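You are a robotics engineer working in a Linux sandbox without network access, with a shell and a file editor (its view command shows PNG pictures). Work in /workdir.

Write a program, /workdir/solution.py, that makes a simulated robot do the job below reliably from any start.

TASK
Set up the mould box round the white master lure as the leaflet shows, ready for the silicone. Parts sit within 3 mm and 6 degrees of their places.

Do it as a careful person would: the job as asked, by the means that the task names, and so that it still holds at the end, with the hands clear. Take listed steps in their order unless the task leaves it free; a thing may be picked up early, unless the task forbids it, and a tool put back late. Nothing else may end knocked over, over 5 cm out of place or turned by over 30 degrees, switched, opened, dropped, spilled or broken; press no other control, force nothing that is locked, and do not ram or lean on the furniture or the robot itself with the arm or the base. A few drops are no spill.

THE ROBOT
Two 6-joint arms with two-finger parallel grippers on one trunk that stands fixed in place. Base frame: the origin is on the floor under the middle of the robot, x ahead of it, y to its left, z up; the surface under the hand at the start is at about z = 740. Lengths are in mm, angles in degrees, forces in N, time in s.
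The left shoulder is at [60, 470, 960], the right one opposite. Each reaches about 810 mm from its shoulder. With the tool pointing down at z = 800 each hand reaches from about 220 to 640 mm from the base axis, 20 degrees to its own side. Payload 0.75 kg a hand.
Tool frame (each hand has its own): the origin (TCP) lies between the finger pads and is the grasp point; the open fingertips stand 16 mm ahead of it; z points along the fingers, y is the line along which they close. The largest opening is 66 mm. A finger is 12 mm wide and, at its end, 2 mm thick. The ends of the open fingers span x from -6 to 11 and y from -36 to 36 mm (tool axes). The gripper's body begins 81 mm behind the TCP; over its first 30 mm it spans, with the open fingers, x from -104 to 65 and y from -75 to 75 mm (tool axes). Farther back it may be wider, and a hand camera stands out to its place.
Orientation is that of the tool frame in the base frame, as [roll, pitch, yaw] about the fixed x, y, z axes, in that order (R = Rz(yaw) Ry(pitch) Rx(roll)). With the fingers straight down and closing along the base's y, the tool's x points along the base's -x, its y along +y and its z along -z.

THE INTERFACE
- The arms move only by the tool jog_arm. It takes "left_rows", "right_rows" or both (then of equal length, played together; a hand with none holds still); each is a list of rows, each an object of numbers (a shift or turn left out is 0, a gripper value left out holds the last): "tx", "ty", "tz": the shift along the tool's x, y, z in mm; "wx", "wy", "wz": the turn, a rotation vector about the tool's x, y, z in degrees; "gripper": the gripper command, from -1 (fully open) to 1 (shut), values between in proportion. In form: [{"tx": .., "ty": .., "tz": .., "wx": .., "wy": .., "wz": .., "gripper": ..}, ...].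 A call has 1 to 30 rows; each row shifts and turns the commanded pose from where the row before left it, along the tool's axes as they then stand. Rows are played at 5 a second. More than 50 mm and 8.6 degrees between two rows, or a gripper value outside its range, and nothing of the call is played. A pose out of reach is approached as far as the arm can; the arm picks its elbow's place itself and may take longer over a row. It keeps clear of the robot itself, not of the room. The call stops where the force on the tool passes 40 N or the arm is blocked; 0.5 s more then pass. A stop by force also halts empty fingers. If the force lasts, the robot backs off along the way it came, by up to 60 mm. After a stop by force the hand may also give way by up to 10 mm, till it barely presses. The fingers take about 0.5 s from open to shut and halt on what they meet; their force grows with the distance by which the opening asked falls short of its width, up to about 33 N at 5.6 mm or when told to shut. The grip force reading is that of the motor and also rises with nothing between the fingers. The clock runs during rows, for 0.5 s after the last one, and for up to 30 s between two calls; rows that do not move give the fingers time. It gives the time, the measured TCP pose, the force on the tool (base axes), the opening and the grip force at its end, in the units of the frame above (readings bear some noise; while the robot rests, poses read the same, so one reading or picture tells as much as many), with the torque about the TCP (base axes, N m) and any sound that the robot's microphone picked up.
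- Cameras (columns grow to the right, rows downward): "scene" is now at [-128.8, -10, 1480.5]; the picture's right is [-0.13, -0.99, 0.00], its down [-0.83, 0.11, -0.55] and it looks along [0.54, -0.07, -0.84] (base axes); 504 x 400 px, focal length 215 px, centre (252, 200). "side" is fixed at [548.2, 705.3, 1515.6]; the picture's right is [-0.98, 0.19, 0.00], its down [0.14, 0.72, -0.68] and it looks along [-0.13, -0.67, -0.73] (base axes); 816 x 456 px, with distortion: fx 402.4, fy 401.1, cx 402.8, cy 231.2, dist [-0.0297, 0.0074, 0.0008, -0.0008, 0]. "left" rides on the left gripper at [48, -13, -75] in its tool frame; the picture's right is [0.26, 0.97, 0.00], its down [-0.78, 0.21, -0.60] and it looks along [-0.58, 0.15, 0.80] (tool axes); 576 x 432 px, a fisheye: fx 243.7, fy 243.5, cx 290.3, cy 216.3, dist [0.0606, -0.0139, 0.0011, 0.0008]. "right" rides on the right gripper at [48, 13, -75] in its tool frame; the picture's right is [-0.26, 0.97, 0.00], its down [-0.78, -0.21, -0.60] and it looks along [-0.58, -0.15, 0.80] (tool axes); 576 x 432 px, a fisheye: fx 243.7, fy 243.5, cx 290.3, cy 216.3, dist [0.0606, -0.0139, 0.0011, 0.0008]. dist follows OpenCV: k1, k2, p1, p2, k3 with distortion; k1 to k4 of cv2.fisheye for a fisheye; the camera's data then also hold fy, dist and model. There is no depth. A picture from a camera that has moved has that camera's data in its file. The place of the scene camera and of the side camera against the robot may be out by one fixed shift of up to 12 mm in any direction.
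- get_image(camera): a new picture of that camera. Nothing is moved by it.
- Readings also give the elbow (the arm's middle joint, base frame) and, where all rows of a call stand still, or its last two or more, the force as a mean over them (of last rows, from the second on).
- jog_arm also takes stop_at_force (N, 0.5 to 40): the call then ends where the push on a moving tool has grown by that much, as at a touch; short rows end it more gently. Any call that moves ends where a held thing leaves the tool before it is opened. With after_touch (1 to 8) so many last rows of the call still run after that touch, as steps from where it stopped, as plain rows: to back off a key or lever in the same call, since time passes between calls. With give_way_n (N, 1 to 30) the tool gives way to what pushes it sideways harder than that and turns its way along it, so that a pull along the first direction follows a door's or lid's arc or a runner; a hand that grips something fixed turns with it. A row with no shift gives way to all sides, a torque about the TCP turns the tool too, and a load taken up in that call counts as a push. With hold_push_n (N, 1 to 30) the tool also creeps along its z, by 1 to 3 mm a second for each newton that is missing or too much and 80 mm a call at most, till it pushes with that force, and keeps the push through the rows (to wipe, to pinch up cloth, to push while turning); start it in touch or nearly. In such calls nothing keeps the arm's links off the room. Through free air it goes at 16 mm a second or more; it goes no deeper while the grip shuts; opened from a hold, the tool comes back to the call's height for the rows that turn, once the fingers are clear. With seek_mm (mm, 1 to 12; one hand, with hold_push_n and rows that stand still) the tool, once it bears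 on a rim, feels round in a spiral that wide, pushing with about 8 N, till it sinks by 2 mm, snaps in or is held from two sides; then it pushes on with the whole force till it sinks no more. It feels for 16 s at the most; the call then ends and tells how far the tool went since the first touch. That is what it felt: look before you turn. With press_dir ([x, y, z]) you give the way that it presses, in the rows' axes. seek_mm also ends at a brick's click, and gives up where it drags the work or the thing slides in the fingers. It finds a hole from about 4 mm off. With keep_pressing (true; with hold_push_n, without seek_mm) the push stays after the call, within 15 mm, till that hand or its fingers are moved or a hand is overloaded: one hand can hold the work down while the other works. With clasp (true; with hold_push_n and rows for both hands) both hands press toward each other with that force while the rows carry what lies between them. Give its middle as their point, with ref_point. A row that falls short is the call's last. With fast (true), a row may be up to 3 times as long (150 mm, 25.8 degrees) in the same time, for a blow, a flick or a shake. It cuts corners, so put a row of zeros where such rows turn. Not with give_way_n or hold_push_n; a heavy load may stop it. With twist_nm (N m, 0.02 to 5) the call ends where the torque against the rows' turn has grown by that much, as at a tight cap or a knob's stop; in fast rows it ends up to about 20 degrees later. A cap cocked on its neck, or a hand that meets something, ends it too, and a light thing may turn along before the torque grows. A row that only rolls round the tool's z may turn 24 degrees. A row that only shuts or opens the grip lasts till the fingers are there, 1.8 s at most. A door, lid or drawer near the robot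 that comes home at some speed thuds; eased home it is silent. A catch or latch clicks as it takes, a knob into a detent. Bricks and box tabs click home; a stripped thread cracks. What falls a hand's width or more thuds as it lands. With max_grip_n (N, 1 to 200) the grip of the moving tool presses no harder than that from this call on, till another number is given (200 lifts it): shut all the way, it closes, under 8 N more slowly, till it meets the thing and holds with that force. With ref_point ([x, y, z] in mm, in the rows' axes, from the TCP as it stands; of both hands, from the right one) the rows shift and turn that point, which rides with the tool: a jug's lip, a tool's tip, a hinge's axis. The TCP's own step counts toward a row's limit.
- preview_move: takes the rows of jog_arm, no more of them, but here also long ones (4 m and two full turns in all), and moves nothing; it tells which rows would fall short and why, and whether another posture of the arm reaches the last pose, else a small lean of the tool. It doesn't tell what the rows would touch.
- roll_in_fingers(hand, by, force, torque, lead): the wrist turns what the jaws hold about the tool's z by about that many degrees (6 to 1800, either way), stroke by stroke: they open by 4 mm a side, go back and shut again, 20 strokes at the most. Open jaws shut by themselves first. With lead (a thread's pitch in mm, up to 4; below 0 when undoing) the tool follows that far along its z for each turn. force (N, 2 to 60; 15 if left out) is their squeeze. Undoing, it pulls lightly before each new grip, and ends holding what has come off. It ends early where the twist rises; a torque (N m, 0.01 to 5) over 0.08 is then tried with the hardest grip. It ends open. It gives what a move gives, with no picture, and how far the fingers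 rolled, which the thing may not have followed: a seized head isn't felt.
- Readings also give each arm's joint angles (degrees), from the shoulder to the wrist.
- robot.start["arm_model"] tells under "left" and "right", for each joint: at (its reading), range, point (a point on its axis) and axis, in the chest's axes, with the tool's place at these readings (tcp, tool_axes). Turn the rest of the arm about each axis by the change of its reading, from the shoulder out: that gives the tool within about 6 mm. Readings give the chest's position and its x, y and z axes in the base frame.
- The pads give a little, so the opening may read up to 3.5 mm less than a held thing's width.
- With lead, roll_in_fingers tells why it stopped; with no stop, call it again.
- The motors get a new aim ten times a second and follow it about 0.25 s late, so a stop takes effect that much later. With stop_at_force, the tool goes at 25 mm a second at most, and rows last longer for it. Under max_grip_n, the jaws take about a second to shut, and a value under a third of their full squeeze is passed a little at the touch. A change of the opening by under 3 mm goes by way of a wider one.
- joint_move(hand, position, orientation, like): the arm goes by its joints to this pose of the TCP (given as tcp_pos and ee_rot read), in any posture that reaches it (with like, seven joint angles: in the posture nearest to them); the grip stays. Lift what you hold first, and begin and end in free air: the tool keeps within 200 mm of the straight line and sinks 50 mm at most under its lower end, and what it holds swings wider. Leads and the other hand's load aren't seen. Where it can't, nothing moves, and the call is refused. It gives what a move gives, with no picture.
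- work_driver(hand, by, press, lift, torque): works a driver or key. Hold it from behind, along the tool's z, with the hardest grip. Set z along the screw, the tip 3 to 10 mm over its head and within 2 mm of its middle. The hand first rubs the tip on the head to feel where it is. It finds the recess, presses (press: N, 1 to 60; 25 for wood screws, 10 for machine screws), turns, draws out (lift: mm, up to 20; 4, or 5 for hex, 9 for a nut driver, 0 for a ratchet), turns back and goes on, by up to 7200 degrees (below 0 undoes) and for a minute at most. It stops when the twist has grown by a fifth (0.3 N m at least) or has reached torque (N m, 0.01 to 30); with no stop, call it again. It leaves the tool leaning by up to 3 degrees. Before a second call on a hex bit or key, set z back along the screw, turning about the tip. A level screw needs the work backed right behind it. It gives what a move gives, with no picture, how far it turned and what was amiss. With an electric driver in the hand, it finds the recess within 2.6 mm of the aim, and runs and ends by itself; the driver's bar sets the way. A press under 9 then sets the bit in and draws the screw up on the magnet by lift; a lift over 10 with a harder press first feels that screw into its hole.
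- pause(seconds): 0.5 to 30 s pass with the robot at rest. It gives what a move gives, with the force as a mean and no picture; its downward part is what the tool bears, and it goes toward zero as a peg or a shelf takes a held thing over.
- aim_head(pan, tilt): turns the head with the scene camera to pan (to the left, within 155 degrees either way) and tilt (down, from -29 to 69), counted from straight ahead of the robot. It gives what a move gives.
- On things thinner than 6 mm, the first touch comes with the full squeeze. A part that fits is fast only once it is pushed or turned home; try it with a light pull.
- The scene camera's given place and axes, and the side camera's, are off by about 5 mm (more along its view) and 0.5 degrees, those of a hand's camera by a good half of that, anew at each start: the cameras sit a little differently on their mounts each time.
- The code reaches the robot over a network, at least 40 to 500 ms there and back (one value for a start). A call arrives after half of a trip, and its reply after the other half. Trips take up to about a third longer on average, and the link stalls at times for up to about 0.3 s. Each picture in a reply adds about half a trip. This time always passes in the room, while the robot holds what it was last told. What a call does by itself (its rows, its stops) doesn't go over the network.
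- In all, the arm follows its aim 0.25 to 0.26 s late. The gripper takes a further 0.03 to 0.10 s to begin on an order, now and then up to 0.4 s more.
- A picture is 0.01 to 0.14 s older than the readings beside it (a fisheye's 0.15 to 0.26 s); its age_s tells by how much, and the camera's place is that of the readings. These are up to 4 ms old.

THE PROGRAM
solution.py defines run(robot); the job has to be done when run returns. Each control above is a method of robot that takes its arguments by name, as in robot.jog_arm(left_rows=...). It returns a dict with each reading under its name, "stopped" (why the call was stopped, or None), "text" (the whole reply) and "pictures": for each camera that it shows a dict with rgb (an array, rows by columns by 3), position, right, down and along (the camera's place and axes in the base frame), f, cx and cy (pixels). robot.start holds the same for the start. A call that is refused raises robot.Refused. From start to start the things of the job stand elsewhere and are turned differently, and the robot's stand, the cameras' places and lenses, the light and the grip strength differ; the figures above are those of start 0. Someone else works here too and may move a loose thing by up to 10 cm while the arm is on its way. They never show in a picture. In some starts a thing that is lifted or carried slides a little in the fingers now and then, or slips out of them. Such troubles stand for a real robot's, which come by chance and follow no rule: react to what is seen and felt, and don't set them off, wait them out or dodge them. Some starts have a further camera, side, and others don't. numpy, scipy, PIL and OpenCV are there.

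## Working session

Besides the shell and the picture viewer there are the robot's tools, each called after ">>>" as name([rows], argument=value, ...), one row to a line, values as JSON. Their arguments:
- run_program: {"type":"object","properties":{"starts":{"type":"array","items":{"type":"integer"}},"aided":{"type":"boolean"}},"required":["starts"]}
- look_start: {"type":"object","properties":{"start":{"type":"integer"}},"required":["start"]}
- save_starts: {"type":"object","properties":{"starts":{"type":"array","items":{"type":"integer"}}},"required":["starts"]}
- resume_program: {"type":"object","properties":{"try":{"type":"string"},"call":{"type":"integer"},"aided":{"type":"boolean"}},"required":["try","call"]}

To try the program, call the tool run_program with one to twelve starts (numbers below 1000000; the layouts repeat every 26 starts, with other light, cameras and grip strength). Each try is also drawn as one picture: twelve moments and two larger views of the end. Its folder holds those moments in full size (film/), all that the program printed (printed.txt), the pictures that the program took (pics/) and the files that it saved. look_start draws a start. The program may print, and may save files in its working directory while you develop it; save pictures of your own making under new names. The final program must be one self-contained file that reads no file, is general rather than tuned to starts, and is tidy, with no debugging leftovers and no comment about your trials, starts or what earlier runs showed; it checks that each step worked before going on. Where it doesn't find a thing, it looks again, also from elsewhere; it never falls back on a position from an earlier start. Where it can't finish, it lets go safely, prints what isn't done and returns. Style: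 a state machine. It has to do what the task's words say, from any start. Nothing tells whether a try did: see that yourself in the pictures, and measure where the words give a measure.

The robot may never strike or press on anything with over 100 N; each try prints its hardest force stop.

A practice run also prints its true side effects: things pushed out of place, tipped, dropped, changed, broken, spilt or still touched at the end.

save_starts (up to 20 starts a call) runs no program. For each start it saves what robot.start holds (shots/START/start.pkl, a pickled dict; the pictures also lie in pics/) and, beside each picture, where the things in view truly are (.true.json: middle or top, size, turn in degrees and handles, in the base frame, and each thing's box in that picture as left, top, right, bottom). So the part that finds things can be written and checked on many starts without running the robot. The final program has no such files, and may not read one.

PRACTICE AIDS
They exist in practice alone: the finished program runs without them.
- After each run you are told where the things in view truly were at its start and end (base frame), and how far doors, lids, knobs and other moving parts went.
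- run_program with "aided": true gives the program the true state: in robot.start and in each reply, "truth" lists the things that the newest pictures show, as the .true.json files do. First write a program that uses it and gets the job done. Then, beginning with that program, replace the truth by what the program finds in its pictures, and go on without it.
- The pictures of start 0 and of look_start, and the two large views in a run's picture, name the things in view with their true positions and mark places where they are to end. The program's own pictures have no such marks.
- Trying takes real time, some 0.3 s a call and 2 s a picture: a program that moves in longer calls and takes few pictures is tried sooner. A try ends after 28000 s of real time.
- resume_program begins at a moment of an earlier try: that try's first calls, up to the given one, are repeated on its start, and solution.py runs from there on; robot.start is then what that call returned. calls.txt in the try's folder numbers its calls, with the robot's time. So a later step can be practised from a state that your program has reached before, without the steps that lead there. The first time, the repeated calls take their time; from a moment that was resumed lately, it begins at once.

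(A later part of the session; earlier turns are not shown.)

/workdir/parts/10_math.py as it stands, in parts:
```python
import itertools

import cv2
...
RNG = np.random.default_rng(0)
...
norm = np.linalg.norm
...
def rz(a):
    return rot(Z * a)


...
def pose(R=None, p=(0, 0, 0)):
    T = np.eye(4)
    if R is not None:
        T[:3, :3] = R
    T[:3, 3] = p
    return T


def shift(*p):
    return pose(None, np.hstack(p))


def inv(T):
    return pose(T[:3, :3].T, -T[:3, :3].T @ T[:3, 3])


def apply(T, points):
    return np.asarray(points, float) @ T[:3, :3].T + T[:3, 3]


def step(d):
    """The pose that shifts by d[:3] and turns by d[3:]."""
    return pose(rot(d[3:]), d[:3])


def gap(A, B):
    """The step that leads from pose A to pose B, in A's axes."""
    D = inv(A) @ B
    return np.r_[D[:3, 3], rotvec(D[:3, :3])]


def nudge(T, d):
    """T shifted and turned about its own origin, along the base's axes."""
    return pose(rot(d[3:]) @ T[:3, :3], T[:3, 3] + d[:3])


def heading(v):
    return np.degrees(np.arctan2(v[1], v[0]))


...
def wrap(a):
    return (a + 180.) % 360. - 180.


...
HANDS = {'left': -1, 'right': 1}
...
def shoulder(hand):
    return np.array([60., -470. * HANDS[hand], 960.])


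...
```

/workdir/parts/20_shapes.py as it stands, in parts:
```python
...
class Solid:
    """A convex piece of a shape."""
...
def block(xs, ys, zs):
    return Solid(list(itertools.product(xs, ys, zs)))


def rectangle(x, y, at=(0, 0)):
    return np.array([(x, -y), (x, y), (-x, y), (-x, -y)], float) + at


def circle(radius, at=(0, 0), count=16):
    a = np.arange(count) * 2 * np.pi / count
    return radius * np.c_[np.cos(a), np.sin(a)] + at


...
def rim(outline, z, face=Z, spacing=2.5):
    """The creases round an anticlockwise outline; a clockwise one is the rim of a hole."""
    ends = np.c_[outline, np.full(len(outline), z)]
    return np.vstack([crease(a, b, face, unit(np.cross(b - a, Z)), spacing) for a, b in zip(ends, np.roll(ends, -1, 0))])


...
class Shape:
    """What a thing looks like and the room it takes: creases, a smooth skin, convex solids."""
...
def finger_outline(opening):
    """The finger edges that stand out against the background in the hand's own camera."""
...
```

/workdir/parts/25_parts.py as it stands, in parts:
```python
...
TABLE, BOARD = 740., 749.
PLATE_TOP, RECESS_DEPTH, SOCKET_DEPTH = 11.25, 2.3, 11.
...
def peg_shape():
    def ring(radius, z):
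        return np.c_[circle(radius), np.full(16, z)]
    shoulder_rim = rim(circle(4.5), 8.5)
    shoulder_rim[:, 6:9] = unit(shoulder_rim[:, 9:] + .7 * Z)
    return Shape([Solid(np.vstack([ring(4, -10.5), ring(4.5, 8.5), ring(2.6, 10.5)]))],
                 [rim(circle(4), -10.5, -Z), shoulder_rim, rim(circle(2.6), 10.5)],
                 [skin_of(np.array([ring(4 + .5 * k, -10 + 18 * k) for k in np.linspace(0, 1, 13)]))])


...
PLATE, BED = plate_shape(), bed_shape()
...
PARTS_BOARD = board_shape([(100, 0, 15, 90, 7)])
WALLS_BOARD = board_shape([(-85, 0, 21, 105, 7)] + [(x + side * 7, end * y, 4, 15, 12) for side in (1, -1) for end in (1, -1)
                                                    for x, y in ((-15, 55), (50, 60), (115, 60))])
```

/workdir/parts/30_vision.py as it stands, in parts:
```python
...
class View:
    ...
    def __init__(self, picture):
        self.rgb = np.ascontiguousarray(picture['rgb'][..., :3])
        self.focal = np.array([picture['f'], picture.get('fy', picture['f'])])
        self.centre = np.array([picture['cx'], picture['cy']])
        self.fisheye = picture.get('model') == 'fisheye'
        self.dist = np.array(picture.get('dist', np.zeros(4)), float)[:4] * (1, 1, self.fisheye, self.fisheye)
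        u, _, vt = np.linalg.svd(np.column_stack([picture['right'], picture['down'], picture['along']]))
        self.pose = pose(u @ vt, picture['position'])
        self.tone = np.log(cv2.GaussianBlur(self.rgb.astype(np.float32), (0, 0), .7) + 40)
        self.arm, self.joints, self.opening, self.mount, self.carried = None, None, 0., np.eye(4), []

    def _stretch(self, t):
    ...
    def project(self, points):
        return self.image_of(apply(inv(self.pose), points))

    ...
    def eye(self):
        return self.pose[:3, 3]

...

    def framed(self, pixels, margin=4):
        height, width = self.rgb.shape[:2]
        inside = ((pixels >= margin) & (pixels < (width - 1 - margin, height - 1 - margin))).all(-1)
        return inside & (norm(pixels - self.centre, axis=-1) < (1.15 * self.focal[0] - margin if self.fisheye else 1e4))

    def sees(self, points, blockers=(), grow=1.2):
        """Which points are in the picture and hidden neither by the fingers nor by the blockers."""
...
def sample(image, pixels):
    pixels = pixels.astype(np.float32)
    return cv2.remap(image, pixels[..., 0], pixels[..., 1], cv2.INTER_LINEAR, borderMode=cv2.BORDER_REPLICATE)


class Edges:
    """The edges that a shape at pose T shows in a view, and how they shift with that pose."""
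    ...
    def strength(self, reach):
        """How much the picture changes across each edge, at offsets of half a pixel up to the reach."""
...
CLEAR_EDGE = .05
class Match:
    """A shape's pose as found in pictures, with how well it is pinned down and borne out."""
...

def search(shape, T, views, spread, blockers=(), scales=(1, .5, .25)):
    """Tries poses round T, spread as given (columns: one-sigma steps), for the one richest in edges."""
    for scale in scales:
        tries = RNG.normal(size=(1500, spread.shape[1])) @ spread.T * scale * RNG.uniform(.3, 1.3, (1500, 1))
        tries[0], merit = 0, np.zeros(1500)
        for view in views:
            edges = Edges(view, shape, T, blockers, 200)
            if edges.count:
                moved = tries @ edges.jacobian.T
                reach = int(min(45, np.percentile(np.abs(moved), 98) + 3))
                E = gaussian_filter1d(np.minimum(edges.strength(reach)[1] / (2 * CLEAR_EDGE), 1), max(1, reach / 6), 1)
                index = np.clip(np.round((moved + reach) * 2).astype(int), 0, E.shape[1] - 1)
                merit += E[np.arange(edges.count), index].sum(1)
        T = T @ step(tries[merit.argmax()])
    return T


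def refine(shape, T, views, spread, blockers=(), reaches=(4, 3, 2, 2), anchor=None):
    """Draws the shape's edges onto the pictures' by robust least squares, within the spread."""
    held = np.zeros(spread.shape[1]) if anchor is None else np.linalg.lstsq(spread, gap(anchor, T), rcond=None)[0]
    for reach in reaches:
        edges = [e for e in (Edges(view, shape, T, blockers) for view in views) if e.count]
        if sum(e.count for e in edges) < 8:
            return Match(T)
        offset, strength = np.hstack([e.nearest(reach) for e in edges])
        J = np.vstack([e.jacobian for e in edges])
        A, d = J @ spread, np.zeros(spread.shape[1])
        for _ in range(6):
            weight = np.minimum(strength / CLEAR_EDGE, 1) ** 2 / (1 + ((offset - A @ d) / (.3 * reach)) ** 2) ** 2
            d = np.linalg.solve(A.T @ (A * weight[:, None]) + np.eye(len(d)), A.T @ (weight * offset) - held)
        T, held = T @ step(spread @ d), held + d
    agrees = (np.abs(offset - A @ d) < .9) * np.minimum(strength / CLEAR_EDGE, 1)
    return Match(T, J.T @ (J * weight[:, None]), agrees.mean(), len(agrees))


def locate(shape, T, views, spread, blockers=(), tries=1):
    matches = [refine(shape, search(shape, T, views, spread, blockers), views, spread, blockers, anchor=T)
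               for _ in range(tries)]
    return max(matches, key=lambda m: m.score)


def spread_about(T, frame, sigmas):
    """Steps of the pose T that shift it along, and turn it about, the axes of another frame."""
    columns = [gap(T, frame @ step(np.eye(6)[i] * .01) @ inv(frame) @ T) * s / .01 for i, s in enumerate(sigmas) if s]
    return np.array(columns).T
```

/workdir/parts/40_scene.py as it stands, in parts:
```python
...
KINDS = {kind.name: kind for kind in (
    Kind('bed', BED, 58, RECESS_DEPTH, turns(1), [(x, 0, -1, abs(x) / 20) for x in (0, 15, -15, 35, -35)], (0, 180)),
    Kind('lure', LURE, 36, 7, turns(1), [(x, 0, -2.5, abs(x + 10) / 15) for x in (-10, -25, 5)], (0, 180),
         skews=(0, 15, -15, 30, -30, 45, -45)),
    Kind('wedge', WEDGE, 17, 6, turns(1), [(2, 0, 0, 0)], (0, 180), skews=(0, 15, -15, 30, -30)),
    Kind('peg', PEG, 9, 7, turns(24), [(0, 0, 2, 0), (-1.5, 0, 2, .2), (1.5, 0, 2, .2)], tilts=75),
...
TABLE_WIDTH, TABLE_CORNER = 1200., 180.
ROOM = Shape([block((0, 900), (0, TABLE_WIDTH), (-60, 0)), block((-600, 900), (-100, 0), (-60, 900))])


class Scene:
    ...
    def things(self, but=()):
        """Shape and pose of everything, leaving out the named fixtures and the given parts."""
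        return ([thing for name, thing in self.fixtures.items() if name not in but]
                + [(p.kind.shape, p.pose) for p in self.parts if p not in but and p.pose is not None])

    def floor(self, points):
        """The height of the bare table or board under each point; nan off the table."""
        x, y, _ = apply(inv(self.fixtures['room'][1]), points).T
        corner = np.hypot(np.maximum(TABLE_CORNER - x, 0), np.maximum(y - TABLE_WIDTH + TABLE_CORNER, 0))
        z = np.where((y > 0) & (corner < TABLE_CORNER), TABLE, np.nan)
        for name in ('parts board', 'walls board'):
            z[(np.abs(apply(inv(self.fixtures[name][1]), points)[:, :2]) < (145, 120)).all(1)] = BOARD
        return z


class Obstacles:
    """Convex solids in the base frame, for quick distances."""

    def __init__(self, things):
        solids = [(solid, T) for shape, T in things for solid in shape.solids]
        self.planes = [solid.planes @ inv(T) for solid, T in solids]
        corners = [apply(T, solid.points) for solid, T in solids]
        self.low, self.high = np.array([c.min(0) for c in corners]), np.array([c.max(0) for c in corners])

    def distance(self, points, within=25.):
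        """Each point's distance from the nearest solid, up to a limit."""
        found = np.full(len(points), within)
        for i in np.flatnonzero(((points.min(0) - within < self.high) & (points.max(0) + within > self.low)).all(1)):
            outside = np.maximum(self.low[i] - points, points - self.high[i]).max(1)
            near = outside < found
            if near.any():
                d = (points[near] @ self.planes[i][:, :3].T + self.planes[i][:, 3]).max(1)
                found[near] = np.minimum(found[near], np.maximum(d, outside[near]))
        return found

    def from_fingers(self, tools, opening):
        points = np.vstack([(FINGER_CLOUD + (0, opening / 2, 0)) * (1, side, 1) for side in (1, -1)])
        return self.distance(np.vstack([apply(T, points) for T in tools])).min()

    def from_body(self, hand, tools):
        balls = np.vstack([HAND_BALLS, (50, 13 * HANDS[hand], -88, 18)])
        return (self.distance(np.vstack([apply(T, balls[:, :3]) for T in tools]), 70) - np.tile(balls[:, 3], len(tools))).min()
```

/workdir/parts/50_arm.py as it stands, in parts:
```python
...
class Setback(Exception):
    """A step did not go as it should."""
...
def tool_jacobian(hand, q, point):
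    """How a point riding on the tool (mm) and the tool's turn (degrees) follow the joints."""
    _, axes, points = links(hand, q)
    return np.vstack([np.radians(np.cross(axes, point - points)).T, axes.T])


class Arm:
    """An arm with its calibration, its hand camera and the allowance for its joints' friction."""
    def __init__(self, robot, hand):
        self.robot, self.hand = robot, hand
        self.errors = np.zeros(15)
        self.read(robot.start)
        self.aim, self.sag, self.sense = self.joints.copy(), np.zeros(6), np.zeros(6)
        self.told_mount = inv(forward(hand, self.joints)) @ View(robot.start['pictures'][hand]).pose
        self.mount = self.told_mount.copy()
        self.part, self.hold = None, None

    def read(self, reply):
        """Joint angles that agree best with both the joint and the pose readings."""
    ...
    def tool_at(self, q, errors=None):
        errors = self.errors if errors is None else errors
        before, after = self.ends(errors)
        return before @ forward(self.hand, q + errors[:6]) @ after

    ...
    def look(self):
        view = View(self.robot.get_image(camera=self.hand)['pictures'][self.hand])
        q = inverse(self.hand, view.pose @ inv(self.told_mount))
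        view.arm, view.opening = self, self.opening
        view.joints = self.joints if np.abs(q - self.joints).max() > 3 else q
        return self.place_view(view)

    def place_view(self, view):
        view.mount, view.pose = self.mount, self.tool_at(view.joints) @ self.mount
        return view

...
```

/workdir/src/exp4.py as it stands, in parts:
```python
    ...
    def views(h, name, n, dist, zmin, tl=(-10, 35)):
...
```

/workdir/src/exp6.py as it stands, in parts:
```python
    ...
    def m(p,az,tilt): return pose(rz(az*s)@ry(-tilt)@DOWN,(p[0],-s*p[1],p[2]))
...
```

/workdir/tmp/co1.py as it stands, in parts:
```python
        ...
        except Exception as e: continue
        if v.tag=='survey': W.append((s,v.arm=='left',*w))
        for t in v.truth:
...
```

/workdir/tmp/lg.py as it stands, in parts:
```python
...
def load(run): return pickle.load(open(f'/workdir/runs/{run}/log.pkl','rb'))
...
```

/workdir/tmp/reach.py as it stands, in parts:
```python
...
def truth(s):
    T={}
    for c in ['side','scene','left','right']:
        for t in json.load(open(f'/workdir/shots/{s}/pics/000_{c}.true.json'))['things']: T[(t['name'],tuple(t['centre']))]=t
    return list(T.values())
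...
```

```bash
cd /workdir/tmp && sed -i "s/        if v.tag=='survey': W.append/        if np.isnan(w).any(): continue\n        if v.tag=='survey': W.append/" co1.py && python3 co1.py 2>/dev/null
```

```text
peg 9071 [[0.11, 0.24, 0.3, 0.36, 0.44], [0.24, 0.66, 0.87, 1.01, 1.26], [-1.26, -0.88, -0.7, -0.43, -0.07]]
bed 1725 [[-0.53, -0.44, -0.35, -0.28, -0.24], [0.08, 0.14, 0.18, 0.24, 0.28], [-0.96, -0.49, -0.29, 0.1, 0.26]]
wedge 2840 [[0.65, 0.91, 1.0, 1.06, 1.15], [0.1, 0.28, 0.37, 0.47, 0.58], [-1.18, -0.88, -0.62, -0.4, -0.03]]
lure 1955 [[-0.07, -0.02, 0.0, 0.03, 0.09], [-0.06, -0.02, -0.0, 0.02, 0.08], [-0.18, 0.14, 0.36, 0.42, 0.66]]
post 8887 [[-0.04, 0.01, 0.04, 0.1, 0.19], [-0.07, 0.0, 0.04, 0.12, 0.26], [-0.96, -0.61, -0.33, -0.07, 0.45]]
wall 7950 [[0.33, 0.41, 0.53, 0.61, 0.67], [0.32, 0.46, 0.59, 0.82, 0.97], [-1.13, -1.0, -0.89, -0.71, -0.38]]
wood 1921 [[0.11, 0.13, 0.15, 0.18, 0.22], [0.15, 0.22, 0.26, 0.29, 0.34], [-0.7, -0.28, -0.03, 0.13, 0.26]]
plate 5470 [[-0.13, -0.09, -0.05, -0.01, 0.04], [-0.15, -0.1, -0.05, -0.02, 0.07], [-0.85, -0.48, -0.22, -0.06, 0.39]]
[[1.0, 1.0, 0.09, 0.09, 5.18], [1.0, 1.0, 0.09, 0.08, 5.06], [1.0, 1.0, 0.08, 0.08, 4.96], [1.0, 1.0, 0.05, 0.06, 5.06], [1.0, 1.0, 0.06, 0.07, 5.18], [1.0, 1.0, -0.06, -0.09, 4.62], [1.0, 0.0, 0.04, 0.06, 5.02], [1.0, 0.0, 0.04, 0.06, 4.8], [1.0, 0.0, 0.04, 0.06, 4.99], [1.0, 0.0, 0.03, -0.01, 4.7], [1.0, 0.0, 0.04, 0.06, 4.94], [1.0, 0.0, 0.04, 0.06, 4.99], [2.0, 1.0, 0.1, 0.11, 5.09], [2.0, 1.0, 0.09, 0.11, 5.02], [2.0, 1.0, 0.08, 0.1, 5.05], [2.0, 1.0, 0.06, 0.08, 5.05], [2.0, 1.0, 0.06, 0.08, 5.08], [2.0, 1.0, -0.04, -0.06, 4.46], [2.0, 0.0, 0.05, 0.05, 5.09], [2.0, 0.0, 0.05, 0.05, 4.9], [2.0, 0.0, 0.05, 0.05, 5.09], [2.0, 0.0, 0.05, 0.05, 5.1], [2.0, 0.0, 0.05, 0.05, 5.01], [2.0,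 0.0, 0.05, 0.05, 5.09]]
(11, "{'name': 'wall board', 'centre': [454.0, -409.0, 751.0], 'size': [240.0, 290.0, 22.0], 'yaw': -82.0, 'tilt': 0, 'foot_top_z': [740.0, 762.0]}")
(11, "{'name': 'master board', 'centre': [456.0, 275.0, 748.0], 'size': [240.0, 290.0, 16.0], 'yaw': -91.0, 'tilt': 0, 'foot_top_z': [740.0, 756.0]}")
```

View /workdir/tmp/a.png

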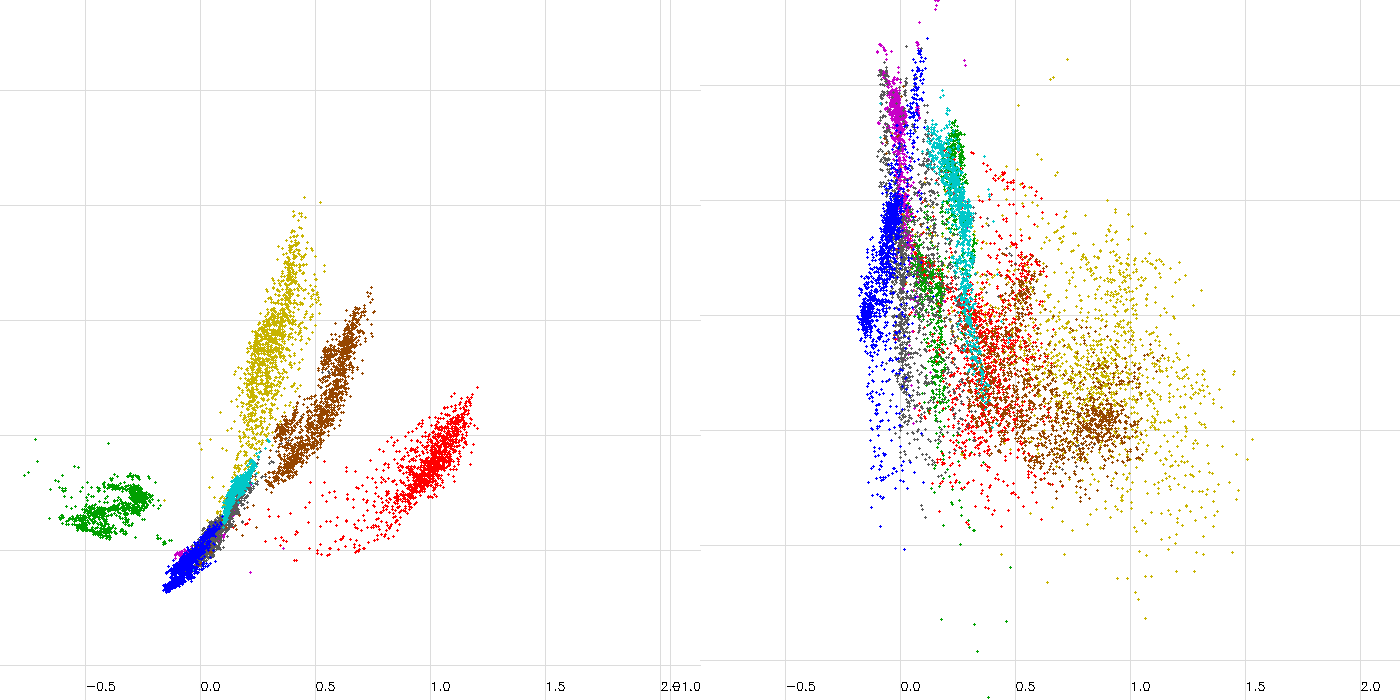

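```bash
cd /workdir/tmp && python3 - <<'E'
from reach import *
for s in range(32):
    T=truth(s); n={}
    for t in T: n[t['name']]=n.get(t['name'],0)+1
    ex=[(t['name'],t['centre'],t['yaw']) for t in T if 'board' in t['name'] or 'leaf' in t['name']]
    odd=[(t['name'].split()[-1],t['centre'],t['tilt']) for t in T if (t['tilt']>3 and not('post' in t['name'] and t['tilt']==90))]
    if s<26: print(s,len(T),ex,odd)
E
```

```text
0 16 [] []
1 16 [] []
2 16 [] []
3 16 [] [('bed', [464.0, 433.0, 755.0], 6)]
4 16 [] [('lure', [511.0, 365.0, 752.0], 12)]
5 16 [] [('lure', [513.0, 129.0, 753.0], 8)]
6 16 [] []
7 16 [] [('lure', [297.0, 82.0, 750.0], 5)]
8 16 [] []
9 16 [] []
10 16 [] [('bed', [340.0, 107.0, 754.0], 4)]
11 16 [] [('bed', [665.0, 291.0, 753.0], 4), ('peg', [558.0, 404.0, 744.0], 90)]
12 16 [] []
13 16 [] []
14 16 [] [('bed', [352.0, 280.0, 756.0], 17)]
15 16 [] []
16 16 [] [('peg', [424.0, 406.0, 744.0], 90)]
17 16 [] []
18 16 [] [('peg', [276.0, 298.0, 744.0], 90)]
19 16 [] [('bed', [353.0, 128.0, 756.0], 4)]
20 16 [] []
21 16 [] []
22 16 [] [('bed', [407.0, 273.0, 756.0], 12), ('wedge', [575.0, 339.0, 754.0], 24)]
23 16 [] []
24 16 [] []
25 16 [] []
```

```bash
cd /workdir && python3 - <<'E'
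import re
p='parts/30_vision.py'; s=open(p).read()
s=s.replace('''        self.arm, self.joints, self.opening, self.mount, self.carried = None, None, 0., np.eye(4), []
''','''        self.arm, self.joints, self.opening, self.mount = None, None, 0., np.eye(4)
''')
s=s.replace('''    def framed(self, pixels, margin=4):''','''    def colours(self, pixels):
        """Redness, yellowness and lightness at the pixels, as logarithms."""
        red, green, blue = np.moveaxis(np.log(np.exp(sample(self.tone, pixels)) - 30), -1, 0)
        return np.stack([red - green, green - blue, blue], -1)

    def framed(self, pixels, margin=4):''')
s=s[:s.index('def search(')]+'''def search(shape, T, views, spread, blockers=(), scales=(1, .5, .25), count=1500):
    """Tries poses round T, spread as given (columns: one-sigma steps), for the one richest in edges."""
    for scale in scales:
        tries = RNG.normal(size=(count, spread.shape[1])) @ spread.T * scale * RNG.uniform(.3, 1.3, (count, 1))
        tries[0], merit, seen = 0, np.zeros(count), 0
        for view in views:
            edges = Edges(view, shape, T, blockers, 200)
            if edges.count:
                moved = tries @ edges.jacobian.T
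                reach = int(min(45, np.percentile(np.abs(moved[:100]), 98) + 3))
                E = gaussian_filter1d(np.minimum(edges.strength(reach)[1] / (2 * CLEAR_EDGE), 1), max(1, reach / 6), 1)
                index = np.clip(np.round((moved + reach) * 2).astype(int), 0, E.shape[1] - 1)
                merit += E[np.arange(edges.count), index].sum(1)
                seen += edges.count
        T = T @ step(tries[merit.argmax()])
    return Match(T, score=merit.max() / (seen + 10), count=seen)


'''+s[s.index('def refine('):]
s=s.replace("search(shape, T, views, spread, blockers), views","search(shape, T, views, spread, blockers).pose, views")
s=s.replace('''    return np.array(columns).T
''','''    return np.array(columns).T


def upright_spread(T, sigmas):
    return spread_about(T, shift(T[:3, 3]), sigmas)
''')
open(p,'w').write(s)

p='parts/40_scene.py'; s=open(p).read()
s=s.replace('''ROOM = Shape([block((0, 900), (0, TABLE_WIDTH), (-60, 0)), block((-600, 900), (-100, 0), (-60, 900))])
''','''TABLE_OUTLINE = np.array([(0, 0), (560, 0), (560, TABLE_WIDTH), *circle(TABLE_CORNER, (TABLE_CORNER, TABLE_WIDTH - TABLE_CORNER), 24)[6:13]])
ROOM = Shape([Solid([(x * (1 + (x == 560)), y, z) for x, y in TABLE_OUTLINE for z in (-60, 0)]), block((-600, 1200), (-100, 0), (-60, 900))],
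             [edge[None] for edge in rim(TABLE_OUTLINE, 0, Z, 8) if edge[0] < 559])
''')
s=s[:s.index('    def floor(')].rstrip()+'\n\n\n'+s[s.index('class Obstacles'):]
s=s.replace('''    def from_fingers(''','''    def floor(self, points):
        """The height of the highest surface at each point's x and y."""
        found = np.zeros(len(points))
        for planes, low, high in zip(self.planes, self.low, self.high):
            inside = np.flatnonzero(((points[:, :2] > low[:2]) & (points[:, :2] < high[:2])).all(1))
            if len(inside):
                up = planes[:, 2] > -1e-3
                z = -(points[inside, :2] @ planes[:, :2].T + planes[:, 3]) / np.where(up, np.maximum(planes[:, 2], 1e-3), planes[:, 2])
                top = z[:, up].min(1)
                found[inside] = np.maximum(found[inside], top * (top > z[:, ~up].max(1)))
        return found

    def from_fingers(''')
open(p,'w').write(s)

p='parts/25_parts.py'; s=open(p).read()
s=s.replace('''    shoulder_rim = rim(circle(4.5), 8.5)''','''    shoulder_rim = rim(circle(4.15), 8.4)''')
s=s.replace("ring(4.5, 8.5)","ring(4.15, 8.4)").replace("ring(4 + .5 * k, -10 + 18 * k)","ring(4 + .15 * k, -10 + 18 * k)")
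open(p,'w').write(s)
E
cat > parts/55_calibration.py <<'E'
# ---------------------------------------------------------------- calibration

def calibrate_mount(arm, views):
    """Finds where the camera sits on the hand from the open fingers that it sees."""
    fixed = [copy.copy(view) for view in views]
    for view in fixed:
        view.arm, view.pose = None, arm.told_mount
    spread = spread_about(np.eye(4), arm.told_mount, (2.5, 2.5, 2.5, .15, .15, .2))
    match = locate(finger_outline(views[0].opening), np.eye(4), fixed, spread, tries=3)
    if match.score > .6:
        arm.mount = inv(match.pose) @ arm.told_mount


class Calibration:
    """Adjusts the arms' errors and the places of flat landmarks together, to fit all sightings of them."""

    ARM_PRIOR = np.repeat([3, 3, 1.5, .3, .5], 3)
    LANDMARK_PRIOR = np.array([25, 25, 8.])
    NOISE = np.diag([.4, .4, .4, .1, .1, .1]) ** 2

    def __init__(self, arms, landmarks):
        self.arms, self.landmarks, self.sightings = list(arms), dict(landmarks), []
        self.prior = np.r_[np.tile(self.ARM_PRIOR, 2), np.tile(self.LANDMARK_PRIOR, len(landmarks))]
        self.values, self.covariance = np.zeros(len(self.prior)), np.diag(self.prior ** 2)

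    def columns(self, name):
        first = 30 + 3 * list(self.landmarks).index(name)
        return slice(first, first + 3)

    def pose_of(self, name):
        x, y, yaw = self.values[self.columns(name)]
        return nudge(self.landmarks[name], np.array([x, y, 0, 0, 0, yaw]))

    def slopes(self, arm, joints, name):
        """How the landmark seems to step aside, in its own axes, with each of the unknowns."""
        T, J, first = self.pose_of(name), np.zeros((6, len(self.values))), 15 * self.arms.index(arm)
        J[:, first:first + 6] = tool_jacobian(arm.hand, joints + arm.errors[:6], T[:3, 3])
        J[:, first + 6:first + 12] = np.eye(6)
        J[:3, first + 9:first + 12] = np.radians(np.cross(np.eye(3), T[:3, 3] - shoulder(arm.hand))).T
        J[:3, first + 12:first + 15] = arm.tool_at(joints)[:3, :3]
        J[:, self.columns(name)] = -np.eye(6)[:, [0, 1, 5]]
        return np.kron(np.eye(2), T[:3, :3].T) @ J

    def spread(self, view, name):
        J = self.slopes(view.arm, view.joints, name)
        return np.linalg.cholesky(J @ self.covariance @ J.T + 4 * self.NOISE)

    def add(self, view, name, match):
        doubt = 2 * np.linalg.inv(match.information + 1e-4 * np.eye(6)) + self.NOISE
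        self.sightings.append((view.arm, view.joints, name, inv(view.tool) @ match.pose, np.linalg.inv(doubt)))
        for _ in range(3):
            self.adjust()

    def adjust(self):
        H, slope = np.diag(self.prior ** -2), self.values / self.prior ** 2
        for arm, joints, name, seen, weight in self.sightings:
            miss, J = gap(self.pose_of(name), arm.tool_at(joints) @ seen), self.slopes(arm, joints, name)
            weight = weight / np.sqrt(1 + miss @ weight @ miss / 12)
            H, slope = H + J.T @ weight @ J, slope + J.T @ weight @ miss
        self.covariance = np.linalg.inv(H)
        self.values = self.values - self.covariance @ slope
        for i, arm in enumerate(self.arms):
            arm.errors = self.values[15 * i:15 * i + 15]

    def sight(self, view, name, shape, blockers=()):
        """Looks for a landmark in a view and learns from it if it is plainly there."""
        match = locate(shape, self.pose_of(name), [view.arm.place_view(view)], self.spread(view, name), blockers, tries=2)
        plain = match.count > 80 and match.score > .55
        if plain:
            self.add(view, name, match)
        return plain


E
cat > parts/57_finder.py <<'E'
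# ---------------------------------------------------------------- finding things

def ramp(x, low, high):
    return np.clip((x - low) / (high - low), 0, 1)


def table_tint(views):
    """The colour that a camera gives to the grey table."""
    points = np.array(list(itertools.product(range(300, 700, 12), range(-600, 460, 12), [TABLE])))
    tints = []
    for view in views:
        seen = view.colours(view.project(points[view.sees(points, grow=4)])[None])[0]
        seen = seen[seen[:, 2] > np.percentile(seen[:, 2], 90) - .35]
        tints.append(np.median(seen[seen[:, 1] < np.percentile(seen[:, 1], 30) + .06], 0))
    return np.median(tints, 0)


def blurred(image, millimetres):
    return cv2.GaussianBlur(image, (0, 0), millimetres / Overhead.PITCH)


def paleness(red, yellow, light):
    around = cv2.morphologyEx(blurred(light, 2), cv2.MORPH_OPEN, np.ones((35, 35), np.uint8))
    return ramp(light - around, .06, .25) * ramp(-yellow, -.16, -.08)


def glint(red, yellow, light):
    detail = np.abs(light - blurred(light, 3))
    return ramp(blurred(detail * ramp(-yellow, -.3, -.15), 3), .01, .09)


STAINS = {
    'plate': lambda red, yellow, light: ramp(-red - yellow, .02, .14) * ramp(-light, 0, .3) * ramp(red - yellow, -.2, -.1),
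    'wood': lambda red, yellow, light: ramp(yellow, .08, .17) * ramp(red, .04, .1),
    'bed': lambda red, yellow, light: ramp(yellow - red, .22, .36) * ramp(-red, .1, .2),
    'wedge': lambda red, yellow, light: ramp(red - .8 * yellow, .28, .5),
    'peg': lambda red, yellow, light: ramp(yellow - 1.5 * red, .1, .28) * ramp(yellow, .3, .55) * ramp(red, -.05, .05),
    'wall': lambda red, yellow, light: ramp(red, .3, .42) * ramp(yellow - .6 * red, -.05, .08) * ramp(red - .55 * yellow, 0, .1),
    'lure': paleness, 'post': glint}


class Overhead:
    """Views laid flat on a level plane, leaving out where they show the given things."""

    PITCH = 1.5

    def __init__(self, views, low, high, z, things=()):
        xs, ys = (np.arange(a, b, self.PITCH) for a, b in zip(low, high))
        self.points = np.stack(np.meshgrid(xs, ys, [z], indexing='ij'), -1)[:, :, 0]
        self.layers, coarse = [], self.points[1::3, 1::3]
        for view in views:
            sight = coarse - view.eye
            ground = view.eye + sight * (view.eye[2] - TABLE - 1) / (view.eye[2] - z)
            seen = view.sees(ground.reshape(-1, 3), things, 3).reshape(coarse.shape[:2])
            weight = seen * (view.eye[2] - z) / norm(sight, axis=-1) ** 3 * 1e5
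            if weight.max() > .3:
                pixels = cv2.resize(view.project(coarse), None, fx=3, fy=3)[:len(xs), :len(ys)]
                weight = cv2.resize(weight, None, fx=3, fy=3)[:len(xs), :len(ys)]
                self.layers.append(((view.colours(pixels) - view.arm.tint).astype(np.float32), weight.astype(np.float32) ** 2))
        self.points = self.points[:3 * coarse.shape[0], :3 * coarse.shape[1]]

    def stain(self, name):
        """How much each spot looks like the named stuff, the nearer views counting more."""
        total, weights = np.zeros((2, *self.points.shape[:2]), np.float32)
        for colours, weight in self.layers:
            total += weight * STAINS[name](*np.moveaxis(colours, -1, 0))
            weights += weight
        return total / (weights + .02)

    def peaks(self, name, outline, yaws, count, least):
        """The places and turns at which an outline best takes in the stain."""
        stain, size = self.stain(name), int(norm(outline, axis=1).max() / self.PITCH) + 10
        merit, best_yaw = np.zeros((2, *stain.shape), np.float32)
        for yaw in yaws:
            inside = np.zeros((2 * size + 1, 2 * size + 1), np.float32)
            cv2.fillPoly(inside, [np.round(outline @ rz(yaw)[1::-1, :2].T / self.PITCH + size).astype(np.int32)], 1)
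            around = cv2.dilate(inside, np.ones((15, 15), np.uint8)) - inside
            fit = cv2.filter2D(stain, -1, inside / inside.sum() - .5 * around / around.sum(), borderType=cv2.BORDER_CONSTANT)
            best_yaw[fit > merit], merit = yaw, np.maximum(fit, merit)
        found = []
        while len(found) < count and merit.max() > least:
            at = np.unravel_index(merit.argmax(), merit.shape)
            found.append(pose(rz(best_yaw[at]), self.points[at]))
            near = np.abs(apply(inv(found[-1]), self.points)[..., :2]) < 1.3 * np.abs(outline).max(0) + 5
            merit[near.all(-1)] = 0
        return found


WORKSPACE = np.array([(225., -690), (830, 540)])


def rough_landmarks(views):
    """First guesses at the plate and the two boards."""
    overhead = Overhead(views, (270, -650), (720, 500), BOARD + 5)
    plates = overhead.peaks('plate', rectangle(135, 60), range(0, 180, 5), 1, .05)
    boards = overhead.peaks('wood', rectangle(145, 120), range(-40, 41, 4), 2, .3)
    if len(plates) + len(boards) < 3:
        raise Setback('the plate and the two boards were not all seen')
    walls = overhead.stain('wall')
    boards.sort(key=lambda T: walls[norm(overhead.points - T[:3, 3], axis=-1) < 120].mean())
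    return {name: pose(T[:3, :3], (*T[:2, 3], z)) for name, T, z in zip(
        LANDMARKS, plates + boards, (TABLE + PLATE_TOP, BOARD, BOARD))}


def nearest_views(views, point, count, blockers=()):
    seeing = [view for view in views if view.sees((point + np.r_[np.eye(3), -np.eye(3)] * 6), blockers).mean() > .6]
    return sorted(seeing, key=lambda view: norm(view.eye - point))[:count]


def best_match(shape, guesses, views, sigmas, blockers=(), finalists=3):
    """Fits a shape from each guess roughly, and the most promising of them exactly."""
    rough = [search(shape, T, views, upright_spread(T, sigmas), blockers, (1, .4), 400) for T in guesses]
    best = sorted(rough, key=lambda m: -m.score)[:finalists]
    return max((locate(shape, m.pose, views, upright_spread(m.pose, np.array(sigmas) * .5), blockers) for m in best),
               key=lambda m: m.score * m.count / (m.count + 15))


E
python3 - <<'E'
p='/workdir/parts/10_math.py'; s=open(p).read()
s=s.replace('import itertools\n','import copy\nimport itertools\n'); open(p,'w').write(s)
p='/workdir/parts/25_parts.py'; s=open(p).read()
s=s.rstrip()+'''
LANDMARKS = {'plate': PLATE, 'parts board': PARTS_BOARD, 'walls board': WALLS_BOARD}
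RACK = [(kind, pose(rz(-90), (x, y, 28))) for kind, x, y in (
    ('short wall', -15, 55), ('short wall', -15, -55), ('long wall', 50, 0), ('long wall', 115, 0))]


'''; open(p,'w').write(s)
p='/workdir/parts/50_arm.py'; s=open(p).read()
s=s.replace("self.mount = self.told_mount.copy()","self.mount, self.tint = self.told_mount.copy(), np.zeros(3)"); open(p,'w').write(s)
E
cat > tmp/off.py <<'E'
from lib import *
class Fake:
    def __init__(s,start): s.start=start
    def get_image(s,camera): return dict(pictures={camera:s.e['pic']})
def views_of(s,run='005'):
    L=[e for e in load('%s_start%d'%(run,s)) if e['kind']=='pic' and e['h']!='scene']
    st=pickle.load(open('/workdir/shots/%d/start.pkl'%s,'rb')); R=Fake(st); A={h:Arm(R,h) for h in HANDS}; V=[]
    for e in L:
        a=A[e['h']]; R.e=e; a.read(e['r']); v=a.look(); v.tag=e['tag']; v.truth=e['truth']; V.append(v)
    return A,V
def truth_of(V,tag='survey'):
    T={}
    for v in V:
        if v.tag==tag:
            for t in v.truth: T[t['name'],tuple(t['centre'])]=t
    return list(T.values())
def boot(A,V,log=False):
    S=[v for v in V if v.tag=='survey']
    for a in A.values():
        own=[v for v in S if v.arm is a]; calibrate_mount(a,own[:5]); [a.place_view(v) for v in own]; a.tint=table_tint(own)
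    G=rough_landmarks(S); C=Calibration(A.values(),G)
    def cnt(v,n): return Edges(v.arm.place_view(v),LANDMARKS[n],C.pose_of(n),most=2000).count/len(LANDMARKS[n].creases)/norm(v.eye-C.pose_of(n)[:3,3])*(2 if n=='plate' else 1)
    pairs=sorted(itertools.product(S,LANDMARKS),key=lambda p:-cnt(*p)); pairs=[p for p in pairs if cnt(*p)>4e-4]
    for rnd in range(2):
        pairs=[(v,n) for v,n in pairs if not C.sight(v,n,LANDMARKS[n],[(KINDS[k].shape,C.pose_of('walls board')@T) for k,T in RACK])]
    for v in V: v.arm.place_view(v)
    return G,C,pairs
if __name__=='__main__':
  out={}
  for s in (1,2,3,4,5,10,11,14,16,18,20,22):
    A,V=views_of(s); t0=time.time(); G,C,left=boot(A,V); t=[t for t in truth_of(V) if 'plate' in t['name']][0]; P=C.pose_of('plate')
    r=np.array([gap(C.pose_of(n),a.tool_at(q)@seen) for a,q,n,seen,w in C.sightings])
    print(s,'%.1fs'%(time.time()-t0),len(C.sightings),len(left),P[:2,3]-t['centre'][:2],'%.1f'%(wrap(2*(heading(P[:,0])-t['yaw']))/2),C.values[30:].round(0),np.median(np.abs(r),0))
    for v in V: del v.tone
    for a in A.values(): a.robot=None; a.reply=None
    pickle.dump((A,V,C),open('boot%d.pkl'%s,'wb'))
E
cd tmp && rm -f bed.pkl && python3 off.py
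```

```text
1 3.4s 18 3 [-0.64 -5.23] -0.7 [ -4. -15.   1.   2. -18.   2.   4. -15.   3.] [0.23 0.17 0.21 0.05 0.07 0.02]
2 3.1s 16 3 [ 19.14 -25.17] -2.8 [ 16. -34.  -4.  -6.  -5.  -1.   6. -24.  -5.] [0.13 0.16 0.34 0.14 0.12 0.04]
3 3.1s 19 0 [ 5.13 -3.01] -0.8 [ 11. -10.   1.  16.  -2.  -1.  11. -17.  -1.] [0.14 0.14 0.19 0.05 0.03 0.04]
4 3.1s 20 0 [1.92 3.22] 0.3 [ 4. 10.  0.  4. -1.  0. 10.  3.  1.] [0.09 0.12 0.21 0.06 0.05 0.05]
5 2.9s 18 1 [-0.61  1.69] 0.1 [ 0.  5.  0. -4.  6.  0.  0.  2. -0.] [0.2  0.26 0.31 0.11 0.07 0.04]
10 3.3s 21 0 [-1.54 -4.06] -0.3 [ -7.  -9.  -3.   8.  -3.  -1. -10.   1.  -1.] [0.18 0.23 0.19 0.05 0.07 0.04]
11 3.2s 20 1 [ 0.05 -3.58] -0.3 [  1. -10.  -0.  -2. -16.   3.  -4. -10.   0.] [0.2  0.18 0.16 0.07 0.07 0.04]
14 3.1s 19 1 [10.59  4.03] -0.2 [11. 24. -3. 21.  1. -0. 13. 10. -5.] [0.22 0.1  0.13 0.05 0.06 0.04]
16 2.9s 19 0 [-1.82 -0.2 ] -0.4 [ -9.   2.  -0. -14. -12.  -1.  -8.   9.  -3.] [0.17 0.11 0.3  0.06 0.04 0.04]
18 3.1s 18 2 [-0.16 -1.26] 0.3 [ 18.  -9.  -5.  -4.  -3.   1.   6. -15.   0.] [0.17 0.17 0.16 0.08 0.08 0.02]
20 2.9s 18 0 [9.98 5.84] 0.4 [ 6. 28.  0.  9.  3.  1. 25. 18.  0.] [0.18 0.14 0.24 0.03 0.08 0.05]
22 3.1s 17 0 [ 2.56 -0.87] 0.5 [  7.  -7.   3.   4.  -2.   0.  -9. -11.   3.] [0.23 0.18 0.17 0.1  0.04 0.07]
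```

```bash
cd /workdir/tmp && cat > t1.py <<'E'
from off import *
for s in (2,14,20,1,3):
    A,V,C=pickle.load(open('boot%d.pkl'%s,'rb')); n={}
    for a,q,name,seen,w in C.sightings: n[a.hand,name]=n.get((a.hand,name),0)+1
    print(s,n); print(C.values[:15],C.values[15:30],sep='\n'); print(np.sqrt(np.diag(C.covariance))[[0,1,2,3,4,5,30,31,32]])
E
python3 t1.py
```

```text
2 {('right', 'plate'): 3, ('left', 'plate'): 1, ('right', 'walls board'): 6, ('left', 'parts board'): 6}
[-0.41  0.08 -0.19  2.31 -0.03 -0.62 -0.17  4.71  1.65  0.28 -0.06  0.    0.08  0.55  0.  ]
[-3.39 -0.01 -0.09  0.91  0.48 -5.37  0.11 -4.48  0.44 -0.21 -0.09 -0.03  0.07 -0.38  0.  ]
[0.37 0.32 0.31 0.08 0.3  0.1  2.16 2.34 0.31]
14 {('right', 'plate'): 5, ('left', 'plate'): 2, ('right', 'walls board'): 6, ('left', 'parts board'): 5, ('right', 'parts board'): 1}
[ 0.02  0.26 -0.25 -1.17 -1.99  2.64 -0.05  0.48  0.74  0.   -0.2  -0.    0.22  0.05 -0.11]
[-0.51  0.15 -0.85  2.45 -2.44  2.6  -0.12 -0.6  -0.59  0.11  0.04 -0.01  0.    0.04 -0.15]
[0.35 0.31 0.31 0.08 0.29 0.1  1.32 1.71 0.17]
20 {('right', 'plate'): 5, ('left', 'parts board'): 5, ('right', 'walls board'): 6, ('left', 'plate'): 1, ('right', 'parts board'): 1}
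[-0.41  0.3  -0.55 -0.81  0.28  0.15  0.05  0.9   0.55  0.1  -0.08  0.   -0.07  0.08 -0.01]
[-0.43  0.05 -1.05  3.12 -2.19 -2.12 -0.2  -1.07 -0.2   0.31  0.47 -0.    0.03 -0.12 -0.24]
[0.35 0.4  0.41 0.1  0.36 0.13 1.39 1.7  0.18]
1 {('right', 'plate'): 4, ('left', 'plate'): 2, ('left', 'parts board'): 6, ('right', 'walls board'): 6}
[-0.78  0.3  -0.33  3.41 -0.56 -1.21 -0.06 -0.19  0.97  0.06 -0.38  0.01  0.01  0.08  0.35]
[-0.16  0.31 -0.16 -1.37  1.17 -3.25  0.05  0.36  0.22 -0.2  -0.42 -0.    0.1   0.04 -0.04]
[0.35 0.29 0.3  0.08 0.29 0.1  1.46 1.66 0.19]
3 {('left', 'plate'): 3, ('right', 'plate'): 3, ('right', 'walls board'): 6, ('left', 'parts board'): 6, ('right', 'parts board'): 1}
[ 0.7   0.91 -1.07 -1.41 -0.9  -0.73 -0.11 -1.04  1.24  0.08 -0.34 -0.01 -0.01 -0.03  0.06]
[ 1.18  0.49 -0.66 -4.47 -0.21  4.5  -0.03  1.14  0.53 -0.03 -0.1   0.01  0.14  0.1  -0.06]
[0.34 0.27 0.26 0.07 0.27 0.09 1.33 1.67 0.17]
```

```bash
cd /workdir/tmp && cat > t2.py <<'E'
from off import *
D=[]
for s in (1,2,3,4,5,10,11,14,16,18,20,22):
    A,V,C=pickle.load(open('boot%d.pkl'%s,'rb')); t=[t for t in truth_of(V) if 'plate' in t['name']][0]
    P=C.pose_of('plate'); yaw=heading(P[:,0])-wrap(2*(heading(P[:,0])-t['yaw']))/2
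    C.landmarks['plate']=pose(rz(yaw),(*t['centre'][:2],P[2,3])); C.values[30:33]=0; C.prior[30:33]=.3
    for i in range(15): C.adjust()
    r=np.array([gap(C.pose_of(n),a.tool_at(q)@seen) for a,q,n,seen,w in C.sightings]); chi=np.array([m@x[4]@m for m,x in zip(r,C.sightings)])
    print(s,C.values[:15].round(1),C.values[15:30].round(1),np.sort(chi)[::-1][:4].round(0),np.median(chi).round(0))
    D.append((s,C,[(a.hand,n,q,m) for (a,q,n,seen,w),m,c in zip(C.sightings,r,chi) if c>40]))
for s,C,b in D:
    for x in b: print(s,*x)
E
python3 t2.py
```

```text
1 [-1.1  0.1 -0.2  3.4 -0.6 -1.2 -1.9  1.6  1.   0.2 -0.3  0.   0.2  0.3  0.3] [ 0.2  0.5 -0.3 -1.4  1.2 -3.3  2.2  2.1  0.2 -0.1 -0.5  0.  -0.2  0.2  0. ] [33. 19.  5.  4.] 1.0
2 [-0.5 -0.1 -0.2  2.3  0.1 -0.6 -3.4  5.3  1.6  0.4  0.1  0.   0.4  0.6 -0.1] [-0.5  0.1 -0.2  0.9  0.5 -5.3  0.5  0.6  0.4 -0.1 -0.1 -0.  -0.1  0.1  0.1] [1506.    8.    8.    8.] 1.0
3 [ 0.6  0.5 -0.9 -1.4 -0.9 -0.7 -4.6  0.2  1.2  0.2 -0.1 -0.   0.5  0.1 -0. ] [ 1.5  0.4 -0.6 -4.5 -0.2  4.5 -1.9  1.8  0.4 -0.1 -0.   0.   0.3  0.2 -0. ] [5. 3. 3. 3.] 1.0
4 [-0.1 -0.3  0.3 -0.4  0.4  1.2  0.4 -1.1  0.2  0.1 -0.1  0.  -0.2 -0.1  0.1] [ 0.3 -0.1 -0.2 -0.2 -1.3  0.3 -2.3 -1.   0.2 -0.1  0.1  0.   0.2 -0.1 -0.2] [2. 2. 1. 1.] 1.0
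5 [-0.3  0.1 -0.1 -0.3  1.3 -1.6  1.  -1.   0.6 -0.3  0.1  0.  -0.  -0.1  0.1] [ 0.  -0.1 -0.3  0.3 -0.   2.7 -0.1 -0.9 -0.2  0.   0.2  0.  -0.2 -0.1  0.1] [6. 5. 3. 2.] 1.0
10 [ 0.4 -0.3  0.3 -0.8 -1.2 -0.3 -1.   1.4  0.6 -0.   0.  -0.   0.   0.2 -0.1] [-0.9 -0.1 -0.1  1.3  1.8  0.4  2.3  1.6  0.1  0.1  0.1 -0.  -0.4  0.1  0. ] [21.  3.  2.  2.] 1.0
11 [-1.3 -0.1 -0.2  3.9 -0.   2.1 -1.5  2.1  1.1 -0.1  0.1  0.   0.1  0.2  0.1] [ 0.3  0.2 -0.9 -1.2  1.6  1.7  1.1  0.6 -0.2  0.   0.2  0.  -0.3  0.1  0.1] [5. 4. 3. 2.] 1.0
14 [ 0.4 -0.1 -0.1 -1.2 -1.9  2.7 -4.7 -0.3  0.5  0.1  0.  -0.   0.7 -0.  -0.2] [-0.6 -0.6 -0.5  2.5 -2.4  2.6 -7.9 -2.5 -1.  -0.1  0.4 -0.   0.9 -0.2 -0.3] [5. 4. 2. 2.] 1.0
16 [-1.5  0.1  0.3  4.2  0.5 -0.1  0.8  2.1  1.  -0.  -0.6  0.   0.1  0.2  0. ] [-1.   0.1 -0.3  2.9  0.8 -0.9  1.6 -2.6  0.2  0.1  0.  -0.  -0.2 -0.2 -0. ] [4. 2. 1. 1.] 1.0
18 [-0.5 -0.1 -0.5  1.   1.3 -2.2 -0.2  0.   1.  -0.1  0.3  0.  -0.1  0.1  0.1] [ 1.2  0.3 -0.8 -3.7  0.7  5.3  0.2  1.4  0.2 -0.3  0.1  0.  -0.1  0.2  0.3] [13.  7.  2.  2.] 1.0
20 [ 0.2  0.  -0.4 -0.8  0.3  0.2 -2.   0.2  0.3  0.1  0.1 -0.   0.2 -0.  -0. ] [-0.8 -0.7 -0.7  3.1 -2.1 -2.1 -8.5 -3.2 -0.5  0.1  0.9 -0.   0.9 -0.3 -0.4] [4. 2. 2. 2.] 1.0
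22 [ 0.6  0.7 -2.2 -1.1  2.  -3.1 -0.9 -0.5 -0.3  0.8  0.1 -0.  -0.2 -0.1  0.3] [ 1.   0.2 -0.7 -3.  -0.   0.9 -1.6  1.8  0.1 -0.1  0.2  0.   0.   0.1 -0.1] [65. 45. 13.  5.] 2.0
2 left plate [38.96 29.13 70.61 -4.62 71.31 30.  ] [-41.24   1.73   0.8    0.79   4.75   1.26]
22 left plate [38.83 29.01 71.23 -4.79 70.79 30.01] [-6.08 -0.53 -4.87  1.35  2.87 -0.76]
22 left parts board [46.2  14.9  93.37  3.12 76.25 35.31] [ 3.35  5.26 -0.96 -0.95 -0.31 -1.8 ]
```

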